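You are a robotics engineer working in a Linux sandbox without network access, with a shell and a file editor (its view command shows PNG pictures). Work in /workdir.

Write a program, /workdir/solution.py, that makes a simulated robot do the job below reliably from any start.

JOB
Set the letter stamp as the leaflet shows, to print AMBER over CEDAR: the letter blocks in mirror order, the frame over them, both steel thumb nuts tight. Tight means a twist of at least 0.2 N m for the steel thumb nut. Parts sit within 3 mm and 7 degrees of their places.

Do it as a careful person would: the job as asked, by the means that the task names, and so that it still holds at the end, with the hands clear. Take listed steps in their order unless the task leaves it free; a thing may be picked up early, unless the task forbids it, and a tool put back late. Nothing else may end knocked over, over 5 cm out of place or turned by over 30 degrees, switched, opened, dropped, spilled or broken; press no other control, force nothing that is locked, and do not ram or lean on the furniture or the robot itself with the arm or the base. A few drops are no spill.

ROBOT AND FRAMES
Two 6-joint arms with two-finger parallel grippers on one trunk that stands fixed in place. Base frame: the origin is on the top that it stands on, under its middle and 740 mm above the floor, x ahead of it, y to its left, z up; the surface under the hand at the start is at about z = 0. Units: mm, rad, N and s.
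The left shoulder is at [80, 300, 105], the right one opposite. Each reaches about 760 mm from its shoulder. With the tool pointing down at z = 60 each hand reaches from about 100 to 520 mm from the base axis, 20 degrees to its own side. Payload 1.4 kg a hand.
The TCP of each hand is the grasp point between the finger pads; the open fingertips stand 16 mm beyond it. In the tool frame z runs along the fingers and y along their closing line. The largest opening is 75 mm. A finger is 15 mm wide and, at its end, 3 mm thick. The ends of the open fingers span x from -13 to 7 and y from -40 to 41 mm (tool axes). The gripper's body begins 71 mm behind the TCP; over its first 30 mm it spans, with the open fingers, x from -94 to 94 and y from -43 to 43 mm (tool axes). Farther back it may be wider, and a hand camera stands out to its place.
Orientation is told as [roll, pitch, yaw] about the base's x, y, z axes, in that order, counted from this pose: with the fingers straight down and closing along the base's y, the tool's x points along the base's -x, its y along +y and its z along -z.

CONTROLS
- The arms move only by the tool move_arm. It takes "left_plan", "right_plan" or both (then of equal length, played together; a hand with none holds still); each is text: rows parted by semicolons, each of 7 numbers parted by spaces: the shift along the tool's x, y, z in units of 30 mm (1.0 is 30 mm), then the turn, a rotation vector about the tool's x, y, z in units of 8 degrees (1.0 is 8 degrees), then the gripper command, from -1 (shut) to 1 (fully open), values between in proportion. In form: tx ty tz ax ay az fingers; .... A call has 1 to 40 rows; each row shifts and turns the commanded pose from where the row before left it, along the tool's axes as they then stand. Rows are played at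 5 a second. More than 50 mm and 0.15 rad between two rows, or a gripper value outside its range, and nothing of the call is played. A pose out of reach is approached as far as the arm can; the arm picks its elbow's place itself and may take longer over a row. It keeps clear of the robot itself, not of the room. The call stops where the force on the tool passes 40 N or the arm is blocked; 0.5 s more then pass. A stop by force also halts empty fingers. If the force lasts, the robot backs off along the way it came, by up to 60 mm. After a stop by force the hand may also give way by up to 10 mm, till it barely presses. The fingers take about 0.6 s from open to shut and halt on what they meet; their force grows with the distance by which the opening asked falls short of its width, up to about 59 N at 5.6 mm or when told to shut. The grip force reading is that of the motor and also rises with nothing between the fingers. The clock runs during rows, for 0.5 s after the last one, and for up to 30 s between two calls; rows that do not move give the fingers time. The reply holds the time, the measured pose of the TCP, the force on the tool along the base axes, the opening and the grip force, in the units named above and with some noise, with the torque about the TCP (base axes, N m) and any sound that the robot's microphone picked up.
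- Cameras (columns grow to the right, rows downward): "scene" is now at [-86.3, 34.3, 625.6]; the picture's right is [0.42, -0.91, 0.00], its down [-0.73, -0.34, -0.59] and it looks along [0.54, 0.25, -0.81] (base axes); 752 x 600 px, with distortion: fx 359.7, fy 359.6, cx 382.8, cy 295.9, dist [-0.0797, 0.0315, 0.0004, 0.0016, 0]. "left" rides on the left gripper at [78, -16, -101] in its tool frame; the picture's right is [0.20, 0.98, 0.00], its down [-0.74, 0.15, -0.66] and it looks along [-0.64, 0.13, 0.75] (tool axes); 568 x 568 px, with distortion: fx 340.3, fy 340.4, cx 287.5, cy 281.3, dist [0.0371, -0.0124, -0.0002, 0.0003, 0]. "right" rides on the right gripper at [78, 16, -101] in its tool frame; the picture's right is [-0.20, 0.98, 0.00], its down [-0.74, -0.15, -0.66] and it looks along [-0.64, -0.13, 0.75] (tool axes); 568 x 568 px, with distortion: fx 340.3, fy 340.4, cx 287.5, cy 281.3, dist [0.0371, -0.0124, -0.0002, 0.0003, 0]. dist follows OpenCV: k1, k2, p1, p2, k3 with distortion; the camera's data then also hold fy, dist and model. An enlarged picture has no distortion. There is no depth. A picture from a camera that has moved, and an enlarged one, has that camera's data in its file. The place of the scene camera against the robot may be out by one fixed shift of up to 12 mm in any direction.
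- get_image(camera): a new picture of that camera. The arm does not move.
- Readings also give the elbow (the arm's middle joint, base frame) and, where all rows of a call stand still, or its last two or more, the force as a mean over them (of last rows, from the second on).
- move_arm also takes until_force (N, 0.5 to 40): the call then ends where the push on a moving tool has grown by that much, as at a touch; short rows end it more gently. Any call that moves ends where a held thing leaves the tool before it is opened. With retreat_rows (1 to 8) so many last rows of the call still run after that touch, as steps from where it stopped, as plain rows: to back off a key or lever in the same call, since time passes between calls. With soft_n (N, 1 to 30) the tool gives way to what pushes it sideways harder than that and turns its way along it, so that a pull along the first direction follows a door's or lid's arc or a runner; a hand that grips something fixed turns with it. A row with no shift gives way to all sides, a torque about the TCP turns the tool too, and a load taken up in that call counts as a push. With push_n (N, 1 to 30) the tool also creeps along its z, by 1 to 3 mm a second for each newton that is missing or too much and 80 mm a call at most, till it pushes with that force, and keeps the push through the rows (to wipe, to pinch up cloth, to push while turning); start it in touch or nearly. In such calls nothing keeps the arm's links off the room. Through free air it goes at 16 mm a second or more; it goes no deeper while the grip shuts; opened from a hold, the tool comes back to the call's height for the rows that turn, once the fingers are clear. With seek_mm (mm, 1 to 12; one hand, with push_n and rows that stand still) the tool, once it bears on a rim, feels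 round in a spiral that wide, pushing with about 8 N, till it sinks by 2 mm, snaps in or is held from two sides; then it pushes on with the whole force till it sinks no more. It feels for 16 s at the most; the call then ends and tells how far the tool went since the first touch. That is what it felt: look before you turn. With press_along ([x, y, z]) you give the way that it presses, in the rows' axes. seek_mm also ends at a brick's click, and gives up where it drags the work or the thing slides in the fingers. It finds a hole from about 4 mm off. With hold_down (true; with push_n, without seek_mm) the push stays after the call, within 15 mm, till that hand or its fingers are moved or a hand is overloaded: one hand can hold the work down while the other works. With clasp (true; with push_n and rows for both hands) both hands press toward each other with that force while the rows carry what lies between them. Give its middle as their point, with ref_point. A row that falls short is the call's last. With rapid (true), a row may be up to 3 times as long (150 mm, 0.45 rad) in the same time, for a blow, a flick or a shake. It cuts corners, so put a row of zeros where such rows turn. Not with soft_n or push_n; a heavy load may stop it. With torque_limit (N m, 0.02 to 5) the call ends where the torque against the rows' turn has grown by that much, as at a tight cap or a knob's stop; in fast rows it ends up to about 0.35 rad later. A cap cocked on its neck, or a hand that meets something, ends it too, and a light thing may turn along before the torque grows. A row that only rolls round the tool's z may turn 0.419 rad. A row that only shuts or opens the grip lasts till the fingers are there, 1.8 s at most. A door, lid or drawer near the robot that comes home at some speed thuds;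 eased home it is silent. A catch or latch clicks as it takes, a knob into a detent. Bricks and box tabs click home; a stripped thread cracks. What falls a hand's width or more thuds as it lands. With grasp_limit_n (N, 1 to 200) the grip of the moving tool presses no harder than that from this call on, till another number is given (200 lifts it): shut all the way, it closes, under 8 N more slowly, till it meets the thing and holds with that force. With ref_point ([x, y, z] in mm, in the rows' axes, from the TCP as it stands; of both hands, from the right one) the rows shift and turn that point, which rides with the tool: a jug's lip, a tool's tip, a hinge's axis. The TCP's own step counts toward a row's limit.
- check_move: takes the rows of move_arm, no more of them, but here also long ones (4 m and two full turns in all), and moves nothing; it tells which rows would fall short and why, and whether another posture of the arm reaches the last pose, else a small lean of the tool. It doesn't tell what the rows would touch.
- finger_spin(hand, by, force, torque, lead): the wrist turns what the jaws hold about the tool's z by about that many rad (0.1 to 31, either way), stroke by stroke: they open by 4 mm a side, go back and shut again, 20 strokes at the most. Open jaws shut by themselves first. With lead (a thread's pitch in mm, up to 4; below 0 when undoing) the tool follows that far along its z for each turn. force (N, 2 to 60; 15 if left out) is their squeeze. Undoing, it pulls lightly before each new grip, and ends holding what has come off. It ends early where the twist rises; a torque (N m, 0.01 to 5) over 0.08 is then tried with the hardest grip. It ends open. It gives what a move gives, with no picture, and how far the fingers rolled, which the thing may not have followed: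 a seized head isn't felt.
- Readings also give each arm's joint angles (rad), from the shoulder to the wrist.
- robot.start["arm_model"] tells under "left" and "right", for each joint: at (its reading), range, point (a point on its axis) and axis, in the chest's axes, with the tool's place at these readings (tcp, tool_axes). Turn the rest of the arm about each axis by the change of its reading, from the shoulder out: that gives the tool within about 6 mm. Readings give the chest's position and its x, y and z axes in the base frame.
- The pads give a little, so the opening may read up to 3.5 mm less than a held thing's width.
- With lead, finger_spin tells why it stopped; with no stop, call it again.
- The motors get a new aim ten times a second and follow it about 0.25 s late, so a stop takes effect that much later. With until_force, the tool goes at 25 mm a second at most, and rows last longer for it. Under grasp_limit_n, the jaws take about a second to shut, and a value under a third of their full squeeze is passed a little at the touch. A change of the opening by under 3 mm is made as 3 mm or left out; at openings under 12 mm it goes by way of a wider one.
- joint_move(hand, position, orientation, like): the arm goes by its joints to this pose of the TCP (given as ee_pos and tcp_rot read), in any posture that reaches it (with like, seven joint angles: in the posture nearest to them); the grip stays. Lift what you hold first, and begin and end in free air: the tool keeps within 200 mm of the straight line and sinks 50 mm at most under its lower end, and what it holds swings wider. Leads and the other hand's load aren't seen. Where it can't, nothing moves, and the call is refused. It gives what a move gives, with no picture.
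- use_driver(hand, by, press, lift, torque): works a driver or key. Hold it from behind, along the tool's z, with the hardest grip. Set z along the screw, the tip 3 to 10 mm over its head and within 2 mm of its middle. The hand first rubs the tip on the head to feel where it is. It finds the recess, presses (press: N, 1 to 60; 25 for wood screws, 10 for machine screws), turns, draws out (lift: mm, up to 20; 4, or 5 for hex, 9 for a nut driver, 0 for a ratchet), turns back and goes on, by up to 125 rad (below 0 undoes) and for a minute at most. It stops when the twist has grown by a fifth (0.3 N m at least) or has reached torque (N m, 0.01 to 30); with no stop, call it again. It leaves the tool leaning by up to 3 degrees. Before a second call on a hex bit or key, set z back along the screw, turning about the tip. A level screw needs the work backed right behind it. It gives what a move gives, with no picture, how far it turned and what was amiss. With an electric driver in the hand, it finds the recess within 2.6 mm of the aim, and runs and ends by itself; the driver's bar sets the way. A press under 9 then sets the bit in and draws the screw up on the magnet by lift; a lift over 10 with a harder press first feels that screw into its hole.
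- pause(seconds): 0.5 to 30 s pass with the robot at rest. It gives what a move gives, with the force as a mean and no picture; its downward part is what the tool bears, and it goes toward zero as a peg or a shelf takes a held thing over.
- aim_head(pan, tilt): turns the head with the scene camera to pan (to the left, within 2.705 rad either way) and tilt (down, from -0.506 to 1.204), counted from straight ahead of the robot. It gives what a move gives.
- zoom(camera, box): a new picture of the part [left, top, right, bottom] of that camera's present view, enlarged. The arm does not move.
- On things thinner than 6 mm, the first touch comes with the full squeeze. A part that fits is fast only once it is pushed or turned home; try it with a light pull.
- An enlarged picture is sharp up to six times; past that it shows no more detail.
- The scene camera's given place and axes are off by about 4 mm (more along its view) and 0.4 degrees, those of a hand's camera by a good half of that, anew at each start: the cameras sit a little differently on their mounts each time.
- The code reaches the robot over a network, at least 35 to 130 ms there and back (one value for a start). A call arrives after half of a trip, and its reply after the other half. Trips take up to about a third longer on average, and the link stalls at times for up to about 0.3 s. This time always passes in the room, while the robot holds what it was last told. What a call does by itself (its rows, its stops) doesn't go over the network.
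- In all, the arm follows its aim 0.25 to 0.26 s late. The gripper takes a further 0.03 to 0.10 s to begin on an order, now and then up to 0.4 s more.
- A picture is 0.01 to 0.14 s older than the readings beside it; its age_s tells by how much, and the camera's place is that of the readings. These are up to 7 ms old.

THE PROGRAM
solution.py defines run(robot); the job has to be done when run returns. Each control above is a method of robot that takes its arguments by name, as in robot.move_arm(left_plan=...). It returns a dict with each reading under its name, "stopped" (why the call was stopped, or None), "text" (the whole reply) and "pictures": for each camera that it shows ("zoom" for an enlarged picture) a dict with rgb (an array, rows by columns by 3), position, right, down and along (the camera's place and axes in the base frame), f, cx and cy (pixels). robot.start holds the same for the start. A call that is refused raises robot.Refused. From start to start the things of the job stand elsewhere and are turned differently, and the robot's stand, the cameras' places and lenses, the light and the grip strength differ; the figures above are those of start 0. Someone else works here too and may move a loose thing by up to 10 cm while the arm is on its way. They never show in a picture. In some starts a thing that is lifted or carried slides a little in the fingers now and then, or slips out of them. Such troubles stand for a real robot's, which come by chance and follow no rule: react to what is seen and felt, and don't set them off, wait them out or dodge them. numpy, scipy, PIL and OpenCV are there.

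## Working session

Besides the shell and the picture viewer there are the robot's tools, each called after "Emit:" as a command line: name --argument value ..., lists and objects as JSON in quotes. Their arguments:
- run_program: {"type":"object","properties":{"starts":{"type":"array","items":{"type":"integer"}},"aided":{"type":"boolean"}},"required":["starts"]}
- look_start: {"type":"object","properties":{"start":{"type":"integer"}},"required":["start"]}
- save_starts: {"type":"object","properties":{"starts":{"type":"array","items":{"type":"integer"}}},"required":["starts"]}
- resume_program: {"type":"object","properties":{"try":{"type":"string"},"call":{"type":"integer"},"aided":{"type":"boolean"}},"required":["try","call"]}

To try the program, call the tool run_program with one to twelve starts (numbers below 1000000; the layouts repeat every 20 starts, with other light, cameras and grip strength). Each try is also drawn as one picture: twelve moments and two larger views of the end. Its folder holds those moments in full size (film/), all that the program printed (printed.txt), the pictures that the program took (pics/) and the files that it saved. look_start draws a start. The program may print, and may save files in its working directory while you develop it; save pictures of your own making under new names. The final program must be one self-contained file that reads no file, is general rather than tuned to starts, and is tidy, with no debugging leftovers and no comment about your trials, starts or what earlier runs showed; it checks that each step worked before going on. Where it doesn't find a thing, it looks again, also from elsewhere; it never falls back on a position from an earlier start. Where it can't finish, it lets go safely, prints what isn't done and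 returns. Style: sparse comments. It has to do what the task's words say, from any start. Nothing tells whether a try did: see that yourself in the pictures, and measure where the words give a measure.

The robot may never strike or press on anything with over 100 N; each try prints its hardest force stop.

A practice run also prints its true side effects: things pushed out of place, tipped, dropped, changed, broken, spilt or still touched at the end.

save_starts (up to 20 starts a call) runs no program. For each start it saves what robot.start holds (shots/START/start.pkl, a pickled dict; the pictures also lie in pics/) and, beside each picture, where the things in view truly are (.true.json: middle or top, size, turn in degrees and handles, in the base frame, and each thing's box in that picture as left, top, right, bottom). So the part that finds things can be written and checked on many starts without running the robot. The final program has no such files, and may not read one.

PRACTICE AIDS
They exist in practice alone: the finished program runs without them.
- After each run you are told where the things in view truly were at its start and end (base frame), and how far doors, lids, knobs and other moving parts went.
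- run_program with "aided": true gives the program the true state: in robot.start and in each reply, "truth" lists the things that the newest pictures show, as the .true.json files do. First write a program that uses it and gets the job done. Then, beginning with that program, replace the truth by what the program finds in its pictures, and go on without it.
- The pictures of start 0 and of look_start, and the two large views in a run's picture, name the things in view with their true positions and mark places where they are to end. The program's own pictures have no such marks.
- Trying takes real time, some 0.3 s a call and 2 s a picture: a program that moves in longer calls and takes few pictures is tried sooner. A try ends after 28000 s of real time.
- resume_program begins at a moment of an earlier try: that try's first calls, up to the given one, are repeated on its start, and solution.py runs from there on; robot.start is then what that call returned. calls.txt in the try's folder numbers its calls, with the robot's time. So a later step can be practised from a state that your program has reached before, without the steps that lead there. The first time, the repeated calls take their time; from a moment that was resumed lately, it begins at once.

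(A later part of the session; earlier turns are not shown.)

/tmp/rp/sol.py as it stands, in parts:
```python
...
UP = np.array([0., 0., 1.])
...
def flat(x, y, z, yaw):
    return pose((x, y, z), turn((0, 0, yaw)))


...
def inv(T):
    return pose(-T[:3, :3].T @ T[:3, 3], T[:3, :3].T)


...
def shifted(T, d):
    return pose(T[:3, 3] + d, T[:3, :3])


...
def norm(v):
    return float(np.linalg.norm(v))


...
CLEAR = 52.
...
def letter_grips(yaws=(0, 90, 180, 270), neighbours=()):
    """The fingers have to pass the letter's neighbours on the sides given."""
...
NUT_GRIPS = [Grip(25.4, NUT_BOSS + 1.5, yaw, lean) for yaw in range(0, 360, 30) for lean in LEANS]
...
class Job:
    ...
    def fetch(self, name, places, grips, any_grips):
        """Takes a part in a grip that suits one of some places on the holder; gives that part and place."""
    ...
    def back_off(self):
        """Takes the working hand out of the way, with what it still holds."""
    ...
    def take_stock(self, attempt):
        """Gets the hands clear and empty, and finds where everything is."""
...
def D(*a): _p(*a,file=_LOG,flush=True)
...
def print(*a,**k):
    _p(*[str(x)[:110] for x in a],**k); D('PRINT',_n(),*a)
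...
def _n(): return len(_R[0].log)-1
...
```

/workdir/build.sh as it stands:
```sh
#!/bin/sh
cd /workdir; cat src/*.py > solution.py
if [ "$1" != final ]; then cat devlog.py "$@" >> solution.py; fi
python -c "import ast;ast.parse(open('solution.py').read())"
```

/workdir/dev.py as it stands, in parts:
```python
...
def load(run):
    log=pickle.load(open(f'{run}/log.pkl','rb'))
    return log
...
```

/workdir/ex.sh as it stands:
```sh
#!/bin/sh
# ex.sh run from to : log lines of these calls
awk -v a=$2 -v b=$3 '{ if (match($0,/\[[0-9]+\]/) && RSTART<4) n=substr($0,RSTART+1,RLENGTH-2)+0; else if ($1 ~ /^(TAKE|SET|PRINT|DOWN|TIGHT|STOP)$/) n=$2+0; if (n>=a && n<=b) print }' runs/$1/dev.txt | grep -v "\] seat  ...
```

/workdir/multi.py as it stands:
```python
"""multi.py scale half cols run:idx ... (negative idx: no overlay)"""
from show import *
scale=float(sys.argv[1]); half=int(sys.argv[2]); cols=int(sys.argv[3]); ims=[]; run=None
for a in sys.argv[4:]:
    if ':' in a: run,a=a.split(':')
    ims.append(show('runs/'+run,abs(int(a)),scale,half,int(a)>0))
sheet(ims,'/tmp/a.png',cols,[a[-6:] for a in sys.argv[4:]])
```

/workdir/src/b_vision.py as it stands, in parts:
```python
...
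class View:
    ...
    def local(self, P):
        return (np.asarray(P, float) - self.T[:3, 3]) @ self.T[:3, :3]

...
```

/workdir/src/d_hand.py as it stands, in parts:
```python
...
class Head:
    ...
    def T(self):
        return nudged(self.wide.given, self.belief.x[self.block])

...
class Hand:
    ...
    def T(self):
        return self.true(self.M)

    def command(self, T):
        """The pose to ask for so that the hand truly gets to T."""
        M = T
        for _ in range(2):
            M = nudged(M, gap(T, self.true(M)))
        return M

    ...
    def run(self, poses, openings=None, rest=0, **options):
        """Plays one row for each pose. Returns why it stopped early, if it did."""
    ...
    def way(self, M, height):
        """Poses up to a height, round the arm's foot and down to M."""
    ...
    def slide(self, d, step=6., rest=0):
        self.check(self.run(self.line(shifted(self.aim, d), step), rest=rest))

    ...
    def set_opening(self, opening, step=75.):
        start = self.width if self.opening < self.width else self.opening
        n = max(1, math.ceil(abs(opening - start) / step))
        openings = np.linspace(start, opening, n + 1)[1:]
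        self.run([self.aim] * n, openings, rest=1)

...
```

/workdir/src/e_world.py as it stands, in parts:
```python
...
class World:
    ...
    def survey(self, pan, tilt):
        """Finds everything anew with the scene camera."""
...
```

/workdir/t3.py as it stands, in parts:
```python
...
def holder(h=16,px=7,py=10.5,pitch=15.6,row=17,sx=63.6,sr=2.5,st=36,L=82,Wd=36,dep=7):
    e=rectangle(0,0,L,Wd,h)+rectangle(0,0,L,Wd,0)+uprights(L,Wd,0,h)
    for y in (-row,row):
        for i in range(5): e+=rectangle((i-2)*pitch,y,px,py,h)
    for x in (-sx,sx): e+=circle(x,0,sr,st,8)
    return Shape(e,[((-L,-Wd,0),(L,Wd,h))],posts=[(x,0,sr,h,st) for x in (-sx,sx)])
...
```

View /tmp/a.png

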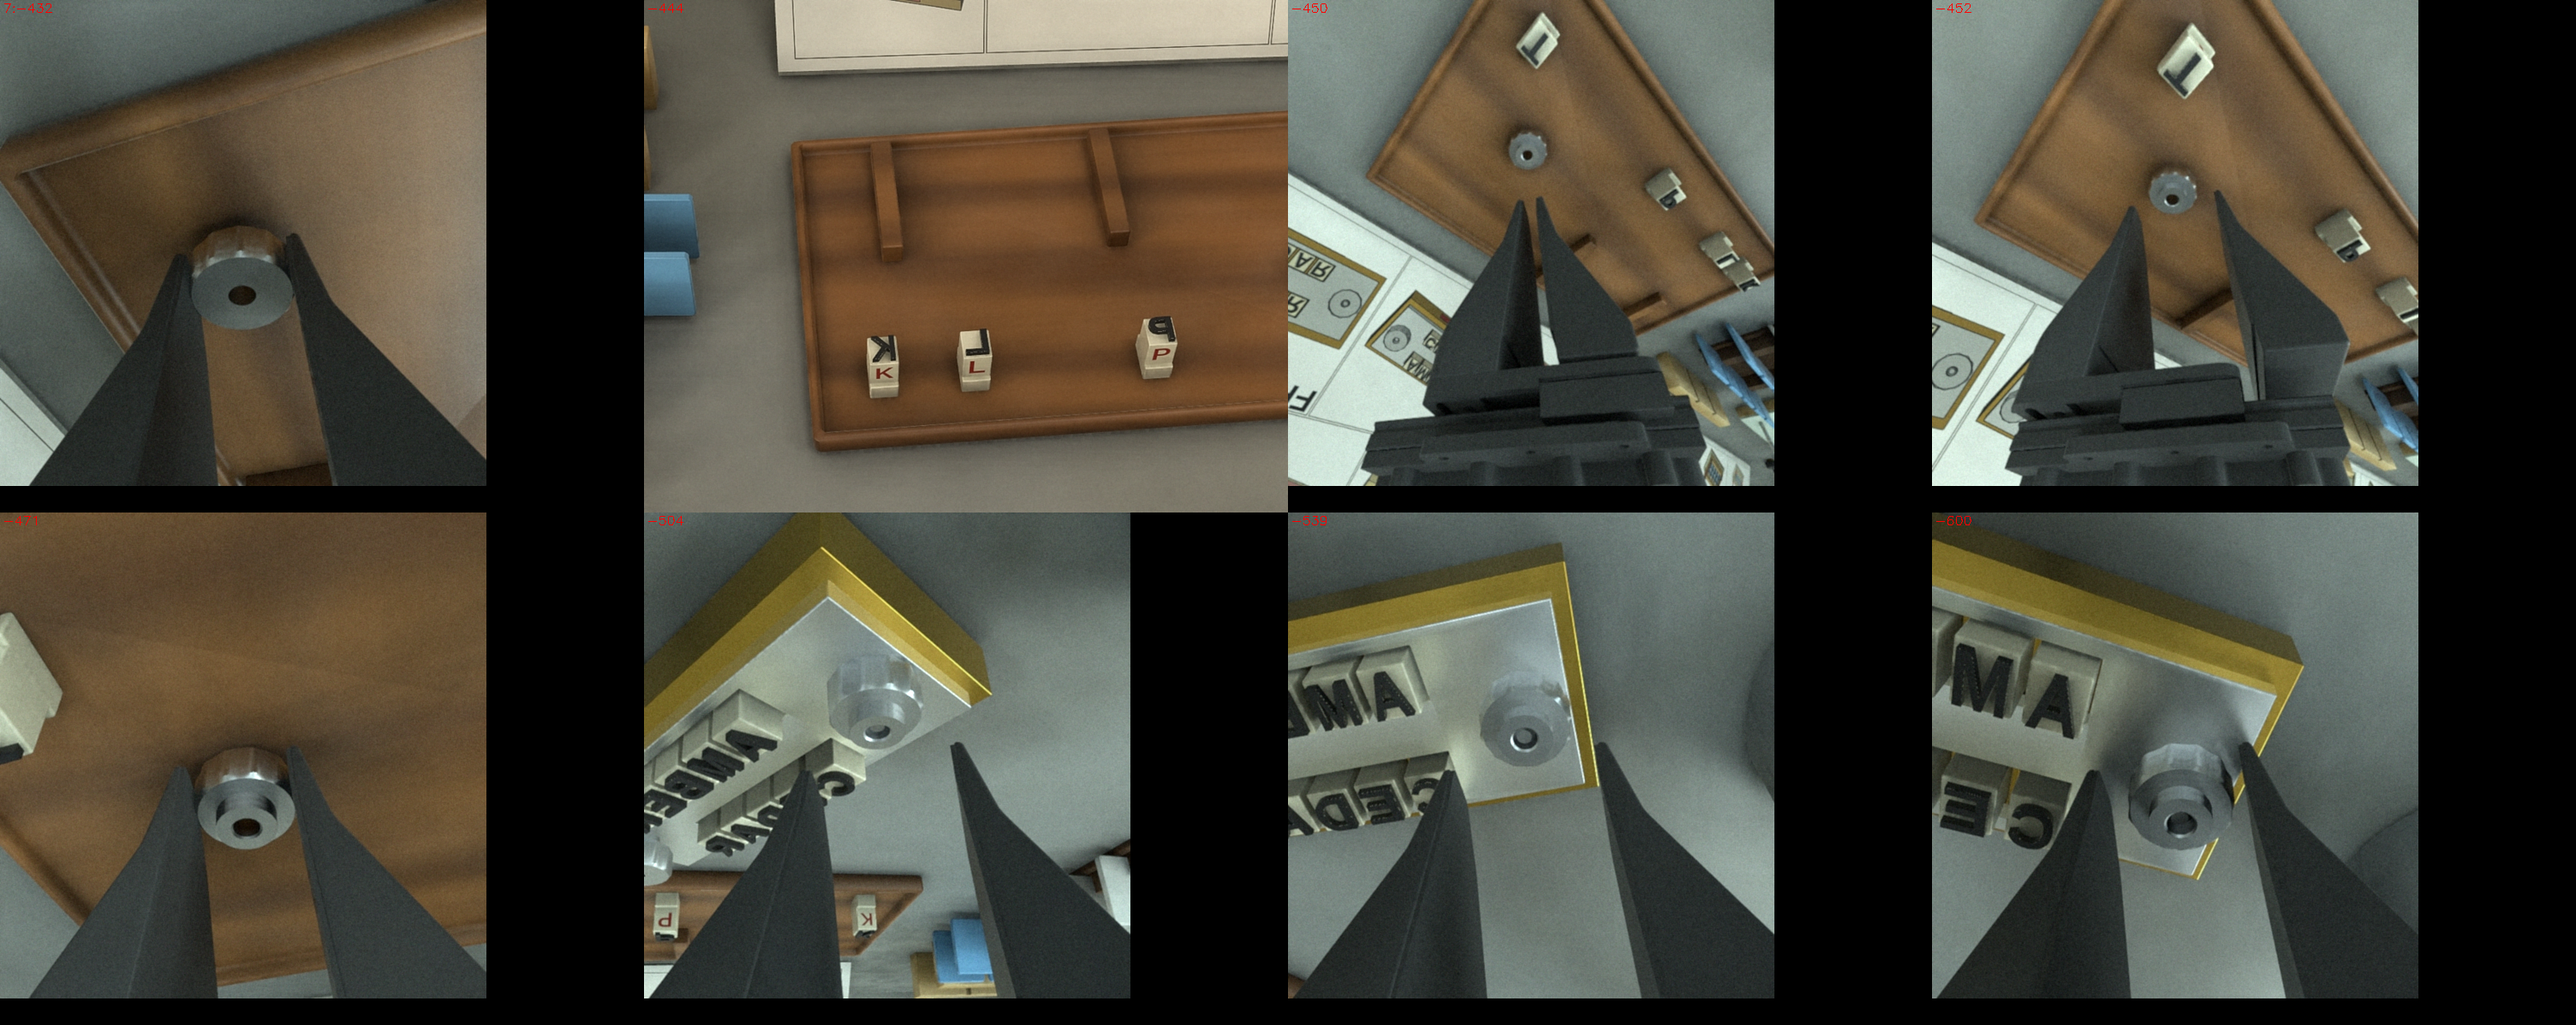

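```bash
cd /workdir && ./ex.sh 027_start36 364 386 170 | cut -c1-170; grep survey runs/027_start36/dev.txt | grep -o "nut([^)]*)" | tr '\n' ' '; echo; ./ex.sh 027_start38 418 446 130 | grep -v gather| grep -v survey; ./ex.sh 027_start38 540 575 130 | grep -E "try|in_hand|seat|grip"; ./ex.sh 027_start35 540 575 130 | grep -E "try|in_hand|seat|grip"
```

```text
 [366] twists [0. 0.22 0.26 0.1 0.17 0.19 0.29 0.33 0.3 0.36 0.42 0.46]
TIGHT 368
TAKE 368 nut left lean 7
 [370] sight left tray [1.45, 0.88, 0.22, 0.19, -0.26, 0.01]), 0.86, 120) 0.1
PRINT 370 Looking again: the nut is not where it was
 [378] sight head tray [0.36, -0. , -0.17, -0.04, -0.27, -0.03]), 0.99, 209) 0.2
 [379] sight head holder [-1.15, 0.18, 0.73, 0.03, 0.44, -0.03]), 0.91, 704) 0.3
 [379] seat 10 frame True [-0.48 0.11 0.91 0.16 0.42 -0.02] 0.99 289 
 [379] seat 11 nut True [-0.04 0.05 0.88 -0.15 0.11 0. ] 0.85 60 
 [380] gather REBMARADECfnLKP {'nut': 1}
 [381] gather REBMARADECfnLKPnT {}
 survey R(270.7,44.8,12.0,-95) E(269.4,29.2,12.0,-95) B(268.2,13.6,12.0,-95) M(266.9,-2.0,12.0,-95) A(265.7,-17.5,12.0,-95) R(236.7,47.5,12.0,-95) A(235.5,31.9,12.0,-95) 
 [383] sight right tray [0.89, -0.33, -1.08, -0.08, 0.1 , 0.16]), 0.84, 182) 0.2
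TAKE 383 nut right lean 0
 [385] sight right tray [-0.2 , 0.32, -2.12, -0.7 , -0.44, -0.06]), 0.95, 113) 0.1
 [385] find nut [0.4 0.22 0.01 -0. -0. 0. ] 0.0
 [385] settled [1.39 -0.37 -2.54 -0.5 -0.13 0.16]
nut(469.2,-31.1,6.2,-0) nut(468.8,-89.3,6.2,0) nut(453.9,102.6,6.2,-0) nut(465.3,-44.1,6.2,-0) nut(464.3,-102.2,6.2,0) nut(256.3,78.8,28.1,-95) nut(463.2,-103.9,6.2,0) nut(257.0,78.4,28.0,-95) nut(245.4,-49.0,28.0,-95) 
 [419] sight right holder [0.49, -0.39, -0.57, -0.26, 1.43, 0.25]), 0.91, 160) 0.2
 [420] sight right holder [-0.89, -0.46, 0.15, -0.54, 1.38, 0.07]), 0.86, 283) 0.3
 [420] in_hand nut [-0.14 -0. 0.07 -0.02 0.78 -0. ] 0.88 43
 [422] sight right holder [-0.43, -0.19, -2.4 , -0.79, 0.73, 0.12]), 0.8, 281) 0.5
 [422] in_hand nut [-0.12 -0. 0.23 -0.04 1.19 -0. ] 0.85 43
 [424] sight right holder [-0.55, -0.11, -1.26, -0.53, 0.53, 0.06]), 0.82, 293) 0.5
 [424] in_hand nut [-0.13 0.01 0.36 -0.06 1.43 0. ] 0.88 44
 [426] sight right holder [-0.57, 0.37, 0.05, -0.06, 0.11, 0.08]), 0.82, 288) 0.5
 [426] in_hand nut [-0.15 0.02 0.42 -0.08 1.55 0. ] 0.89 44
 [426] settled [0.33 -0.23 -0.81 0.22 0.07 -0.06]
 [428] sight right holder [0.08, -0.9 , -0.58, -0.17, 1.08, -0.33]), 0.8, 255) 0.5
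 [428] in_hand nut [-0.08 0.07 0.51 -0.03 1.73 0. ] 0.91 43
 [430] sight right holder [-0.28, -0.08, -0.27, -0.07, 0.2 , -0.02]), 0.8, 252) 0.4
 [430] in_hand nut [-0.06 0.09 0.52 0. 1.85 0. ] 0.88 43
 try [-0.13 -0.39 -0.81] [0.21 0.07 -0.06] -> [0.49 -0.68 5.2 ] [0.57 0.82 -0.42] [-2.5, 2.7, 15.2]
 [433] sight right holder [0.09, 0.43, -3.53, -2.3 , -0.18, 0.14]), 0.74, 293) 0.7
 [433] seat 11 nut False [-0.12 -0.08 7.03 0.29 -0.33 -0. ] 0.51 62 
PRINT 433 Looking again: the nut does not sit in its place
 [441] sight head tray [-0.35, 0.14, 0.91, -0.14, -0.21, -0.07]), 0.98, 210) 0.2
 [442] sight head holder None 1.2
 [443] sight head holder None 1.3
 [444] sight head holder [-0.87, 0.36, -2.5 , 0.09, 0.2 , 0.11]), 0.78, 358) 2.1
 [444] seat 10 frame True [0.67 0.55 1.29 0.12 0.45 -0.12] 0.97 346 
 [444] seat 11 nut True [0.06 0.03 8.05 -0.14 0.24 -0. ] 0.96 60 
 [549] grip 24.8 True
 [551] in_hand nut standing [0.01 -0.03 -0.39 -0. 0.05 -0. ] 0.8 45
 [556] in_hand nut [0.04 -0.03 0.18 -0.04 0.21 0. ] 0.68 45
 [558] in_hand nut [0.04 -0.08 0.25 -0.08 0.39 0. ] 0.76 45
 [560] in_hand nut [0.08 -0.08 0.31 -0.09 0.43 0.01] 0.72 45
 [562] in_hand nut [0.03 -0.05 0.37 -0.07 0.44 0.01] 0.76 45
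 try [-0.3 0.2 -1.36] [0.14 -0.09 -0.05] -> [-0.35 -0.17 5.61] [-0.08 -0.51 -0.11] [-1.1, -0.6, 2.0]
 [565] seat 12 nut True [0.18 -0.02 6.42 0.25 0.43 -0. ] 0.81 60 
 [556] grip 25.0 True
 [558] in_hand nut standing [-0.67 -0.1 0.88 -0.01 0.06 0. ] 0.96 41
 [562] in_hand nut [-0.03 0.01 0.12 -0.01 0.25 0. ] 0.91 41
 [564] in_hand nut [-0.05 0.02 0.2 -0.02 0.35 0.01] 0.91 41
 [566] in_hand nut [-0.07 0.02 0.26 -0.04 0.44 0.01] 0.91 41
 try [0.23 0.5 -1.26] [0.18 -0.02 0. ] -> [-0.48 1.01 -2.14] [-0.33 0.08 0.03] [-0.2, -0.2, 16.3]
 [568] in_hand nut [-0.09 0.02 0.3 -0.05 0.46 0.01] 0.88 41
 [570] in_hand nut [-0.05 0.03 0.45 -0.06 1.08 0.02] 0.91 41
 try [-0.28 -0.39 -2.69] [0.37 -0.03 0.09] -> [-0.02 -0.23 5.38] [0.85 -0.2 0.07] [-0.9, 2.8, 5.5]
 [573] seat 12 nut True [-0.02 0.07 6.89 -0.55 0.11 0. ] 0.78 58 
```

```bash
cd /workdir && python multi.py 1 0 3 027_start36:370 027_start38:430 433 && echo ok
```

```text
ok
```

View /tmp/a.png

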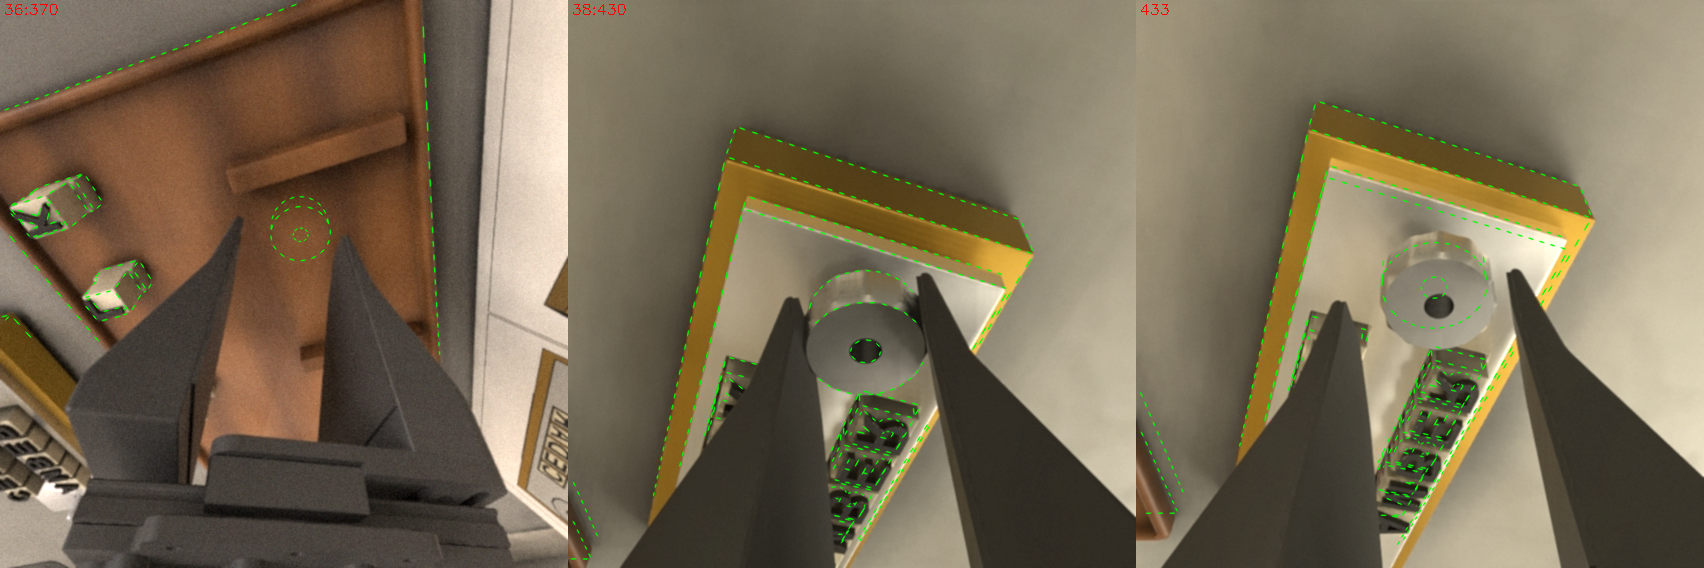

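```bash
cd /workdir && ls shots | head -3; f=$(ls shots/*/pics/*scene.true.json | head -1); python -c "
import json;d=json.load(open('$f'));print(json.dumps(d[:3] if isinstance(d,list) else d)[:900])"; sed -n 236,275p src/e_world.py; cat show.py; cat replay.py; cat ed.py; cat x4.py | head -30
```

```text
0
1
10
{"time_s": 0.0, "things": [{"name": "brass letter holder", "centre": [258.0, 111.0, 21.0], "size": [164.0, 72.0, 41.0], "yaw": -88.0, "tilt": 0, "foot_top_z": [0.0, 41.0], "box": [372, 304, 464, 366]}, {"name": "letter a", "centre": [396.0, 174.0, 19.0], "size": [13.0, 20.0, 26.0], "yaw": -91.0, "tilt": 0, "foot_top_z": [6.0, 33.0], "box": [410, 266, 419, 280]}, {"name": "letter a", "centre": [395.0, 132.0, 19.0], "size": [13.0, 20.0, 26.0], "yaw": -91.0, "tilt": 0, "foot_top_z": [6.0, 33.0], "box": [428, 273, 437, 286]}, {"name": "letter b", "centre": [395.0, 90.0, 19.0], "size": [13.0, 20.0, 26.0], "yaw": -91.0, "tilt": 0, "foot_top_z": [6.0, 33.0], "box": [446, 279, 456, 293]}, {"name": "letter c", "centre": [394.0, 48.0, 19.0], "size": [13.0, 20.0, 26.0], "yaw": -91.0, "tilt": 0, "foot_top_z": [6.0, 33.0], "box": [465, 286, 475, 300]}, {"name": "letter d", "centre": [393.0, 6.0, 19.0
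            covariance = doubt((2, 2, .05, 1e-4, 1e-4, 1e-4 if name == 'nut' else .1))
            level = flat(*T[:3, 3], yaw_of(T))
            fit = best_fit(name, view, list(self.rests(name, level, view.T[:3, 3])) or [level], covariance, others)
            fit = best_fit(name, view, [fit.T], covariance, others)
            for _ in range(3 if name == 'frame' and fit.support < .85 else 0):
                aslant = best_fit(name, view, [T, fit.T], doubt((3, 3, 4, .08, .05, .04), T), others)
                fit = aslant if aslant.support > fit.support + .05 else fit
            likeness = SHAPES[name].likeness(view, fit.T) if name in LETTERS else 1.
            expected = part is not None and name == part.name and norm(gap(fit.T, part.T)[3:]) < .5
            if expected and fit.support > .86:
                likeness = max(likeness, .75)
            if fit.support > .74 and fit.count > (50 if name == 'frame' else 20) and likeness > .55:
                best = max(best, (likeness + fit.support + .1 * expected, (name, fit.T)), key=lambda b: b[0])
            elif fit.support < .55 and name in LETTERS and rank == 0:
                break
        return best[1]

    def gather(self, view, middle, half):
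        """Adds the loose parts that a picture shows within half mm of a place."""
        def at(z):
            return np.r_[middle[:2], z]

        places = []
        if 'frame' in self.missing():
            places.append([('frame', T) for T in outline_guesses(FRAME, view, at(22), half, steps(1.57, .05), 3)])
        if 'nut' in self.missing():
            places += [[('nut', T)] for T in outline_guesses(NUT, view, at(20), half, (0,), 6)]
        for guesses in places + letter_guesses(view, at(30), half):
            printed = self.before_leaflet(apply(guesses[0][1], (0, 0, 20))) < 12
            found = None if printed or self.taken(*guesses[0], 5) else self.identify(guesses, view)
            if found and not self.taken(*found, 9):
                nearest = min((self.tray, self.holder), key=lambda mark: mark.outside(found[1][:3, 3]))
                self.parts.append(Part(*found, nearest))

    def taken(self, name, T, within):
        return any(norm(gap(p.T, T)[:2]) < within and (p.name == 'frame') == (name == 'frame') for p in self.parts)

    def find(self, part, view):
        """Measures a loose part anew from close by, and reads it again if it is a letter."""
        guesses = [(part.name, part.T)]
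"""show.py run out scale half  idx... : overlays round the fingertips"""
import sys
exec(''.join(open(f).read() for f in sorted(__import__('glob').glob('src/*.py'))))
from dev import *
def shape_of(n):
    n=n.lstrip('*'); return dict(SHAPES,holder=HOLDER,tray=TRAY)[n]
def getview(run,i):
    F=[f for f in pickle.load(open(run+'/fits.pkl','rb')) if f[0]==i]
    v=View(pic(run,i))
    if not F: return v,[],None
    f=F[-1]; v.T=f[1]
    if f[3] is not None:
        for h in finger_hulls(f[3]): v.cover(apply(f[5],h),.55*v.f[0]/140)
    return v,f[4],f[5]
def show(run,i,scale,half,over=True,gain=1.3):
    v,parts,T=getview(run,i); v.rgb=pic(run,i)['rgb'].astype(np.float32)*gain
    items=[(shape_of(n),U,Shape.joined([(shape_of(m),W) for m,W in parts if W is not U and m!=n[1:] and not m.startswith("*")])) for n,U in parts if "*"+n not in dict(parts)]
    im=draw(v,items if over else [],scale)
    if half and T is not None:
        u,w=v.project(apply(T,(0,0,20))); u,w=int(u*scale),int(w*scale); h=int(half*scale)
        im=im[max(0,w-h):w+h,max(0,u-h):u+h]
    return im
if __name__=='__main__':
    run=sys.argv[1]; scale=float(sys.argv[2]); half=int(sys.argv[3]); I=sys.argv[4:]
    sheet([show('runs/'+run,abs(int(i)),scale,half,int(i)>0) for i in I],'/tmp/a.png',3 if len(I)!=4 else 2,I)
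"""replay.py RUN [extra.py]: runs the present sources on the logged replies of a run"""
import sys,glob,os
import dev
class Fake:
    class Refused(Exception): pass
    def __init__(s,run):
        s.run=run; s.log=dev.load(run); s.i=0; s.start=dict(s.log[0][2])
    def __getattr__(s,n):
        def f(**k):
            s.i+=1
            if s.i>=len(s.log) or s.log[s.i][0]!=n: raise SystemExit('replay ends at %d: %s'%(s.i,n))
            r=dict(s.log[s.i][2])
            if r.get('pictures'): r['pictures']={list(r['pictures'])[0]:dev.pic(s.run,s.i)}
            return r
        return f
if __name__=='__main__':
    run=os.path.abspath('runs/'+sys.argv[1])
    src=''.join(open(f).read() for f in sorted(glob.glob('src/*.py'))+['devlog.py']+sys.argv[2:])
    os.makedirs('/tmp/rp',exist_ok=True); os.chdir('/tmp/rp'); open('sol.py','w').write(src)
    g={'__name__':'sol'}; exec(compile(src,'sol.py','exec'),g); g['run'](Fake(run))
def edit(p,*pairs):
    s=open(p).read()
    for a,b in pairs:
        assert s.count(a)==1,(p,a,s.count(a))
        s=s.replace(a,b)
    open(p,'w').write(s)
def between(p,a,b):
    s=open(p).read(); i=s.index(a); return s[i:s.index(b,i)]


def _exp(self):
    self.take_stock(0)
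Job.run=_exp
```

```bash
cd /workdir && cat > x5.py <<'E'


def _exp(self):
    w=self.world; self.take_stock(0)
    rng=np.random.default_rng(int(abs(w.holder.T[0,3])*10))
    for name in ['E','B','nut','D','M','C','nut','A']:
        try:
            part,_=self.fetch(name,[flat(0,0,40,y) for y in (0,1.5,3,4.5)],NUT_GRIPS if name=='nut' else letter_grips(),NUT_GRIPS if name=='nut' else letter_grips())
            hand=self.hand
            hand.slide(10*UP,4)
            poses=hand.way(hand.command(shifted(w.holder.T@_,10*UP)@inv(part.local)),CLEAR+4+norm(part.local[:3,3]))
            k=min(len(poses)-1,int(rng.integers(3,10))); poses=poses[:k+4]
            hand.run(poses,[0]*k+[hand.width+6]*(len(poses)-k),rest=1)
            D('DROP',_n(),name,poses[k][:3,3])
            w.parts.remove(part)
            hand.set_opening(40); hand.slide(20*UP)
        except Trouble as t:
            print('trouble',t); self.take_stock(0)
    self.back_off()
    for pan,tilt in ((0,1),(.3,.95),(-.3,.95)):
        w.survey(pan,tilt); D('SURVEY',_n())
        if pan==0: D('TRUTH',[(t['name'],t['centre'],t['yaw'],t['tilt']) for t in self.robot.get_image(camera='scene').get('truth',[]) if t['tilt']])
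Job.run=_exp
E
./build.sh x5.py && echo built
```

```text
built
```

Emit:
run_program --starts '[7,13,20,28]' --aided true

```text
start 7: the program ran to its end; ended at 597 s after 215 calls; force stops 0; side effects: none; picture: runs/028_start7/film.png
truly, at the start (base frame, mm): brass letter holder middle [200.0, 49.0, 21.0], turned 5.0 degrees; letter a middle [386.0, 133.0, 19.0], turned -86.0 degrees; letter a middle [389.0, 91.0, 19.0], turned -86.0 degrees; letter b middle [392.0, 49.0, 19.0], turned -86.0 degrees; letter c middle [395.0, 7.0, 19.0], turned -86.0 degrees; letter d middle [398.0, -34.0, 19.0], turned -86.0 degrees; letter e middle [400.0, -76.0, 19.0], turned -86.0 degrees; letter e middle [403.0, -118.0, 19.0], turned -86.0 degrees; letter m middle [348.0, 46.0, 19.0], turned -86.0 degrees; letter r middle [354.0, -38.0, 19.0], turned -86.0 degrees; letter r middle [357.0, -79.0, 19.0], turned -86.0 degrees; locking frame middle [448.0, 71.0, 21.0], turned -86.0 degrees; steel thumb nut middle [456.0, -46.0, 14.0], turned 94.0 degrees; steel thumb nut middle [461.0, -104.0, 14.0], turned 94.0 degrees; mould pipe middle [433.0, -225.0, 50.0], turned -90.0 degrees; mould pipe middle [343.0, -225.0, 50.0], turned -90.0 degrees
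truly, at the end (base frame, mm): brass letter holder middle [200.0, 49.0, 21.0], turned 5.0 degrees; letter a middle [386.0, 133.0, 19.0], turned -86.0 degrees; letter a middle [363.0, 78.0, 19.0], turned -89.0 degrees; letter b middle [327.0, 86.0, 16.0], turned 4.0 degrees; letter c middle [334.0, 12.0, 19.0], turned -167.0 degrees; letter d middle [329.0, 61.0, 19.0], turned 172.0 degrees; letter e middle [330.0, -6.0, 18.0], turned -81.0 degrees; letter e middle [403.0, -118.0, 19.0], turned -86.0 degrees; letter m middle [349.0, 45.0, 19.0], turned -83.0 degrees; letter r middle [355.0, -59.0, 13.0], turned 99.0 degrees; letter r middle [357.0, -79.0, 19.0], turned -86.0 degrees; locking frame middle [448.0, 71.0, 21.0], turned -86.0 degrees; steel thumb nut middle [424.0, -22.0, 14.0], turned 95.0 degrees; steel thumb nut middle [461.0, -104.0, 14.0], turned 94.0 degrees; cross divider middle [262.0, 390.0, 29.0], turned -90.0 degrees; cross divider middle [228.0, 390.0, 29.0], turned -90.0 degrees
calls 216 pics 132

start 13: the program ran to its end; ended at 571 s after 203 calls; force stops 0; side effects: none; picture: runs/028_start13/film.png
truly, at the start (base frame, mm): brass letter holder middle [259.0, 16.0, 21.0], turned 88.0 degrees; letter a middle [392.0, 103.0, 19.0], turned -89.0 degrees; letter a middle [393.0, 61.0, 19.0], turned -89.0 degrees; letter b middle [393.0, 19.0, 19.0], turned -89.0 degrees; letter c middle [394.0, -23.0, 19.0], turned -89.0 degrees; letter d middle [395.0, -65.0, 19.0], turned -89.0 degrees; letter e middle [396.0, -107.0, 19.0], turned -89.0 degrees; letter e middle [397.0, -149.0, 19.0], turned -89.0 degrees; letter m middle [350.0, 18.0, 19.0], turned -89.0 degrees; letter r middle [351.0, -66.0, 19.0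], turned -89.0 degrees; letter r middle [352.0, -108.0, 19.0], turned -89.0 degrees; locking frame middle [451.0, 38.0, 21.0], turned -89.0 degrees; steel thumb nut middle [454.0, -80.0, 14.0], turned 91.0 degrees; steel thumb nut middle [455.0, -138.0, 14.0], turned 91.0 degrees; mould pipe middle [433.0, -325.0, 50.0], turned -90.0 degrees; long divider middle [398.0, 290.0, 29.0], turned -90.0 degrees
truly, at the end (base frame, mm): brass letter holder middle [259.0, 16.0, 21.0], turned 88.0 degrees; letter a middle [392.0, 103.0, 19.0], turned -89.0 degrees; letter a middle [348.0, 35.0, 19.0], turned -114.0 degrees; letter b middle [306.0, 23.0, 22.0], turned -72.0 degrees; letter c middle [319.0, 4.0, 25.0], turned -95.0 degrees; letter d middle [389.0, -58.0, 19.0], turned -90.0 degrees; letter e middle [355.0, -29.0, 19.0], turned -93.0 degrees; letter e middle [397.0, -149.0, 19.0], turned -89.0 degrees; letter m middle [350.0, 15.0, 19.0], turned -84.0 degrees; letter r middle [352.0, -87.0, 13.0], turned 99.0 degrees; letter r middle [352.0, -108.0, 19.0], turned -89.0 degrees; locking frame middle [451.0, 38.0, 21.0], turned -89.0 degrees; steel thumb nut middle [455.0, -79.0, 14.0], turned 91.0 degrees; steel thumb nut middle [455.0, -138.0, 14.0], turned 91.0 degrees; mould pipe middle [253.0, -325.0, 50.0], turned -90.0 degrees; mould pipe middle [343.0, -325.0, 50.0], turned -90.0 degrees
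calls 204 pics 127

start 20: the program ran to its end; ended at 565 s after 202 calls; force stops 0; side effects: none; picture: runs/028_start20/film.png
truly, at the start (base frame, mm): brass letter holder middle [258.0, 111.0, 21.0], turned -88.0 degrees; letter a middle [396.0, 174.0, 19.0], turned -91.0 degrees; letter a middle [395.0, 132.0, 19.0], turned -91.0 degrees; letter b middle [395.0, 90.0, 19.0], turned -91.0 degrees; letter c middle [394.0, 48.0, 19.0], turned -91.0 degrees; letter d middle [393.0, 6.0, 19.0], turned -91.0 degrees; letter e middle [392.0, -36.0, 19.0], turned -91.0 degrees; letter e middle [391.0, -78.0, 19.0], turned -91.0 degrees; letter m middle [351.0, 91.0, 19.0], turned -91.0 degrees; letter r middle [349.0, 7.0, 19.0], turned -91.0 degrees; letter r middle [348.0, -35.0, 19.0], turned -91.0 degrees; locking frame middle [453.0, 107.0, 21.0], turned -91.0 degrees; steel thumb nut middle [451.0, -11.0, 14.0], turned 89.0 degrees; steel thumb nut middle [450.0, -69.0, 14.0], turned 89.0 degrees; mould pipe middle [433.0, -225.0, 50.0], turned -90.0 degrees; mould pipe middle [343.0, -225.0, 50.0], turned -90.0 degrees
truly, at the end (base frame, mm): brass letter holder middle [258.0, 111.0, 21.0], turned -88.0 degrees; letter a middle [396.0, 174.0, 19.0], turned -91.0 degrees; letter a middle [402.0, 117.0, 15.0], turned -107.0 degrees; letter b middle [385.0, 91.0, 19.0], turned -92.0 degrees; letter c middle [334.0, 92.0, 18.0], turned -123.0 degrees; letter d middle [337.0, 57.0, 15.0], turned -77.0 degrees; letter e middle [332.0, 36.0, 22.0], turned -82.0 degrees; letter e middle [391.0, -78.0, 19.0], turned -91.0 degrees; letter m middle [352.0, 111.0, 13.0], turned 75.0 degrees; letter r middle [349.0, 7.0, 19.0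], turned -91.0 degrees; letter r middle [348.0, -35.0, 19.0], turned -91.0 degrees; locking frame middle [453.0, 107.0, 21.0], turned -91.0 degrees; steel thumb nut middle [452.0, -12.0, 14.0], turned 83.0 degrees; steel thumb nut middle [423.0, -30.0, 14.0], turned 104.0 degrees; cross divider middle [262.0, 390.0, 29.0], turned -90.0 degrees; cross divider middle [228.0, 390.0, 29.0], turned -90.0 degrees
calls 203 pics 126

start 28: the program ran to its end; ended at 566 s after 196 calls; force stops 0; side effects: none; picture: runs/028_start28/film.png
truly, at the start (base frame, mm): brass letter holder middle [207.0, 205.0, 21.0], turned 92.0 degrees; letter a middle [363.0, 269.0, 19.0], turned -93.0 degrees; letter a middle [360.0, 227.0, 19.0], turned -93.0 degrees; letter b middle [358.0, 186.0, 19.0], turned -93.0 degrees; letter c middle [356.0, 144.0, 19.0], turned -93.0 degrees; letter d middle [353.0, 102.0, 19.0], turned -93.0 degrees; letter e middle [351.0, 60.0, 19.0], turned -93.0 degrees; letter e middle [348.0, 18.0, 19.0], turned -93.0 degrees; letter m middle [314.0, 188.0, 19.0], turned -93.0 degrees; letter r middle [309.0, 104.0, 19.0], turned -93.0 degrees; letter r middle [307.0, 62.0, 19.0], turned -93.0 degrees; locking frame middle [417.0, 200.0, 21.0], turned -93.0 degrees; steel thumb nut middle [410.0, 82.0, 14.0], turned 87.0 degrees; steel thumb nut middle [407.0, 24.0, 14.0], turned 87.0 degrees; letter k middle [319.0, 272.0, 19.0], turned -93.0 degrees; letter l middle [317.0, 230.0, 19.0], turned -93.0 degrees
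truly, at the end (base frame, mm): brass letter holder middle [207.0, 205.0, 21.0], turned 92.0 degrees; letter a middle [298.0, 222.0, 22.0], turned -94.0 degrees; letter a middle [360.0, 228.0, 19.0], turned -93.0 degrees; letter b middle [283.0, 190.0, 25.0], turned -95.0 degrees; letter c middle [339.0, 149.0, 19.0], turned -94.0 degrees; letter d middle [353.0, 101.0, 19.0], turned -93.0 degrees; letter e middle [294.0, 133.0, 22.0], turned -76.0 degrees; letter e middle [348.0, 18.0, 19.0], turned -93.0 degrees; letter m middle [221.0, 199.0, 34.0], turned -97.0 degrees; letter r middle [309.0, 104.0, 19.0], turned -93.0 degrees; letter r middle [307.0, 62.0, 19.0], turned -93.0 degrees; locking frame middle [417.0, 200.0, 21.0], turned -93.0 degrees; steel thumb nut middle [409.0, 82.0, 14.0], turned 86.0 degrees; steel thumb nut middle [386.0, 37.0, 17.0], turned 86.0 degrees; letter k middle [319.0, 272.0, 19.0], turned -93.0 degrees; letter l middle [322.0, 229.0, 19.0], turned -83.0 degrees
calls 197 pics 124
```

```bash
cd /workdir; for s in 7 13 20 28; do grep -E "^TRUTH|^SURVEY" runs/028_start$s/dev.txt | cut -c1-600 | tr '\n' ' '; echo; done; cat dev.py; python - <<'E'
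import pickle
for s in (7,13,20,28):
    L=pickle.load(open('runs/028_start%d/log.pkl'%s,'rb'))
    print(s,[i for i,l in enumerate(L) if l[0]=='aim_head'])
E
```

```text
SURVEY 150 TRUTH [('letter b', [327.0, 86.0, 16.0], 4.0, 74), ('letter d', [329.0, 61.0, 19.0], 172.0, 135), ('letter e', [330.0, -6.0, 18.0], -81.0, 79), ('letter r', [355.0, -59.0, 13.0], 99.0, 90)] SURVEY 183 SURVEY 215 
SURVEY 138 TRUTH [('letter b', [306.0, 23.0, 22.0], -72.0, 30), ('letter r', [352.0, -87.0, 13.0], 99.0, 90)] SURVEY 171 SURVEY 203 
SURVEY 137 TRUTH [('letter a', [402.0, 117.0, 15.0], -107.0, 100), ('letter c', [334.0, 92.0, 18.0], -123.0, 90), ('letter d', [337.0, 57.0, 15.0], -77.0, 100), ('letter e', [332.0, 36.0, 22.0], -82.0, 25), ('letter m', [352.0, 111.0, 13.0], 75.0, 90)] SURVEY 170 SURVEY 202 
SURVEY 131 TRUTH [('letter a', [298.0, 222.0, 22.0], -94.0, 24), ('letter e', [294.0, 133.0, 22.0], -76.0, 23), ('steel thumb nut', [386.0, 37.0, 17.0], 86.0, 39)] SURVEY 164 SURVEY 196 
import pickle, json, glob, os, numpy as np, cv2
from PIL import Image
np.set_printoptions(precision=2,suppress=True,linewidth=200)
def load(run):
    log=pickle.load(open(f'{run}/log.pkl','rb'))
    return log
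def pic(run,i,log=None):
    f=glob.glob(f'{run}/pics/{i:03d}_*.png')[0]
    p=json.load(open(f[:-4]+'.json'))
    p={k:(np.array(v) if isinstance(v,list) else v) for k,v in p.items()}
    p['rgb']=np.array(Image.open(f).convert('RGB'))
    return p
def draw(view,items,scale=1,col=(0,255,0)):
    im=np.clip(view.rgb,0,255).astype(np.uint8)
    im=cv2.resize(im,None,fx=scale,fy=scale,interpolation=cv2.INTER_CUBIC)
    for it in items:
        shape,T=it[:2]
        P,h=shape.marks(view,T,it[2] if len(it)>2 else ())
        R=T[:3,:3];t=T[:3,3]
        a=view.project((P-h*.5)@R.T+t); b=view.project((P+h*.5)@R.T+t)
        for p,q in zip(a,b):
            cv2.line(im,tuple(np.rint(((p+.5)*scale-.5)*16).astype(int)),tuple(np.rint(((q+.5)*scale-.5)*16).astype(int)),col,1,cv2.LINE_AA,4)
    return im
def sheet(ims,out,cols=3,labels=None):
    w=max(i.shape[1] for i in ims);h=max(i.shape[0] for i in ims)
    W=np.zeros((h*((len(ims)+cols-1)//cols),w*cols,3),np.uint8)
    for k,i in enumerate(ims):
        i=np.ascontiguousarray(i if i.ndim==3 else np.dstack([i]*3))
        if labels is not None: cv2.putText(i,str(labels[k]),(3,14),0,.5,(255,0,0),1)
        W[h*(k//cols):h*(k//cols)+i.shape[0],w*(k%cols):w*(k%cols)+i.shape[1]]=i
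    Image.fromarray(W).save(out)
_maps={}
def pic(run,i):
    if run not in _maps:
        log=load(run)
        files=[f for f in sorted(glob.glob(f'{run}/pics/*.png'),key=lambda f:int(os.path.basename(f).split('_')[0])) if not os.path.basename(f).startswith('000')]
        idx=[i for i,l in enumerate(log) if i and l[2].get('pictures')]
        assert len(idx)==len(files),(len(idx),len(files))
        _maps[run]=(dict(zip(idx,files)),log)
    m,log=_maps[run]
    p=dict(list(log[i][2]['pictures'].values())[0])
    p['rgb']=np.array(Image.open(m[i]).convert('RGB'))
    return p
7 [5, 119, 152, 184]
13 [5, 107, 140, 172]
20 [5, 106, 139, 171]
28 [5, 100, 133, 165]
```

```bash
cd /workdir && python multi.py .8 0 3 028_start7:-123 -124 028_start13:-111 028_start20:-110 028_start28:-104 -105 && echo ok
```

```text
ok
```

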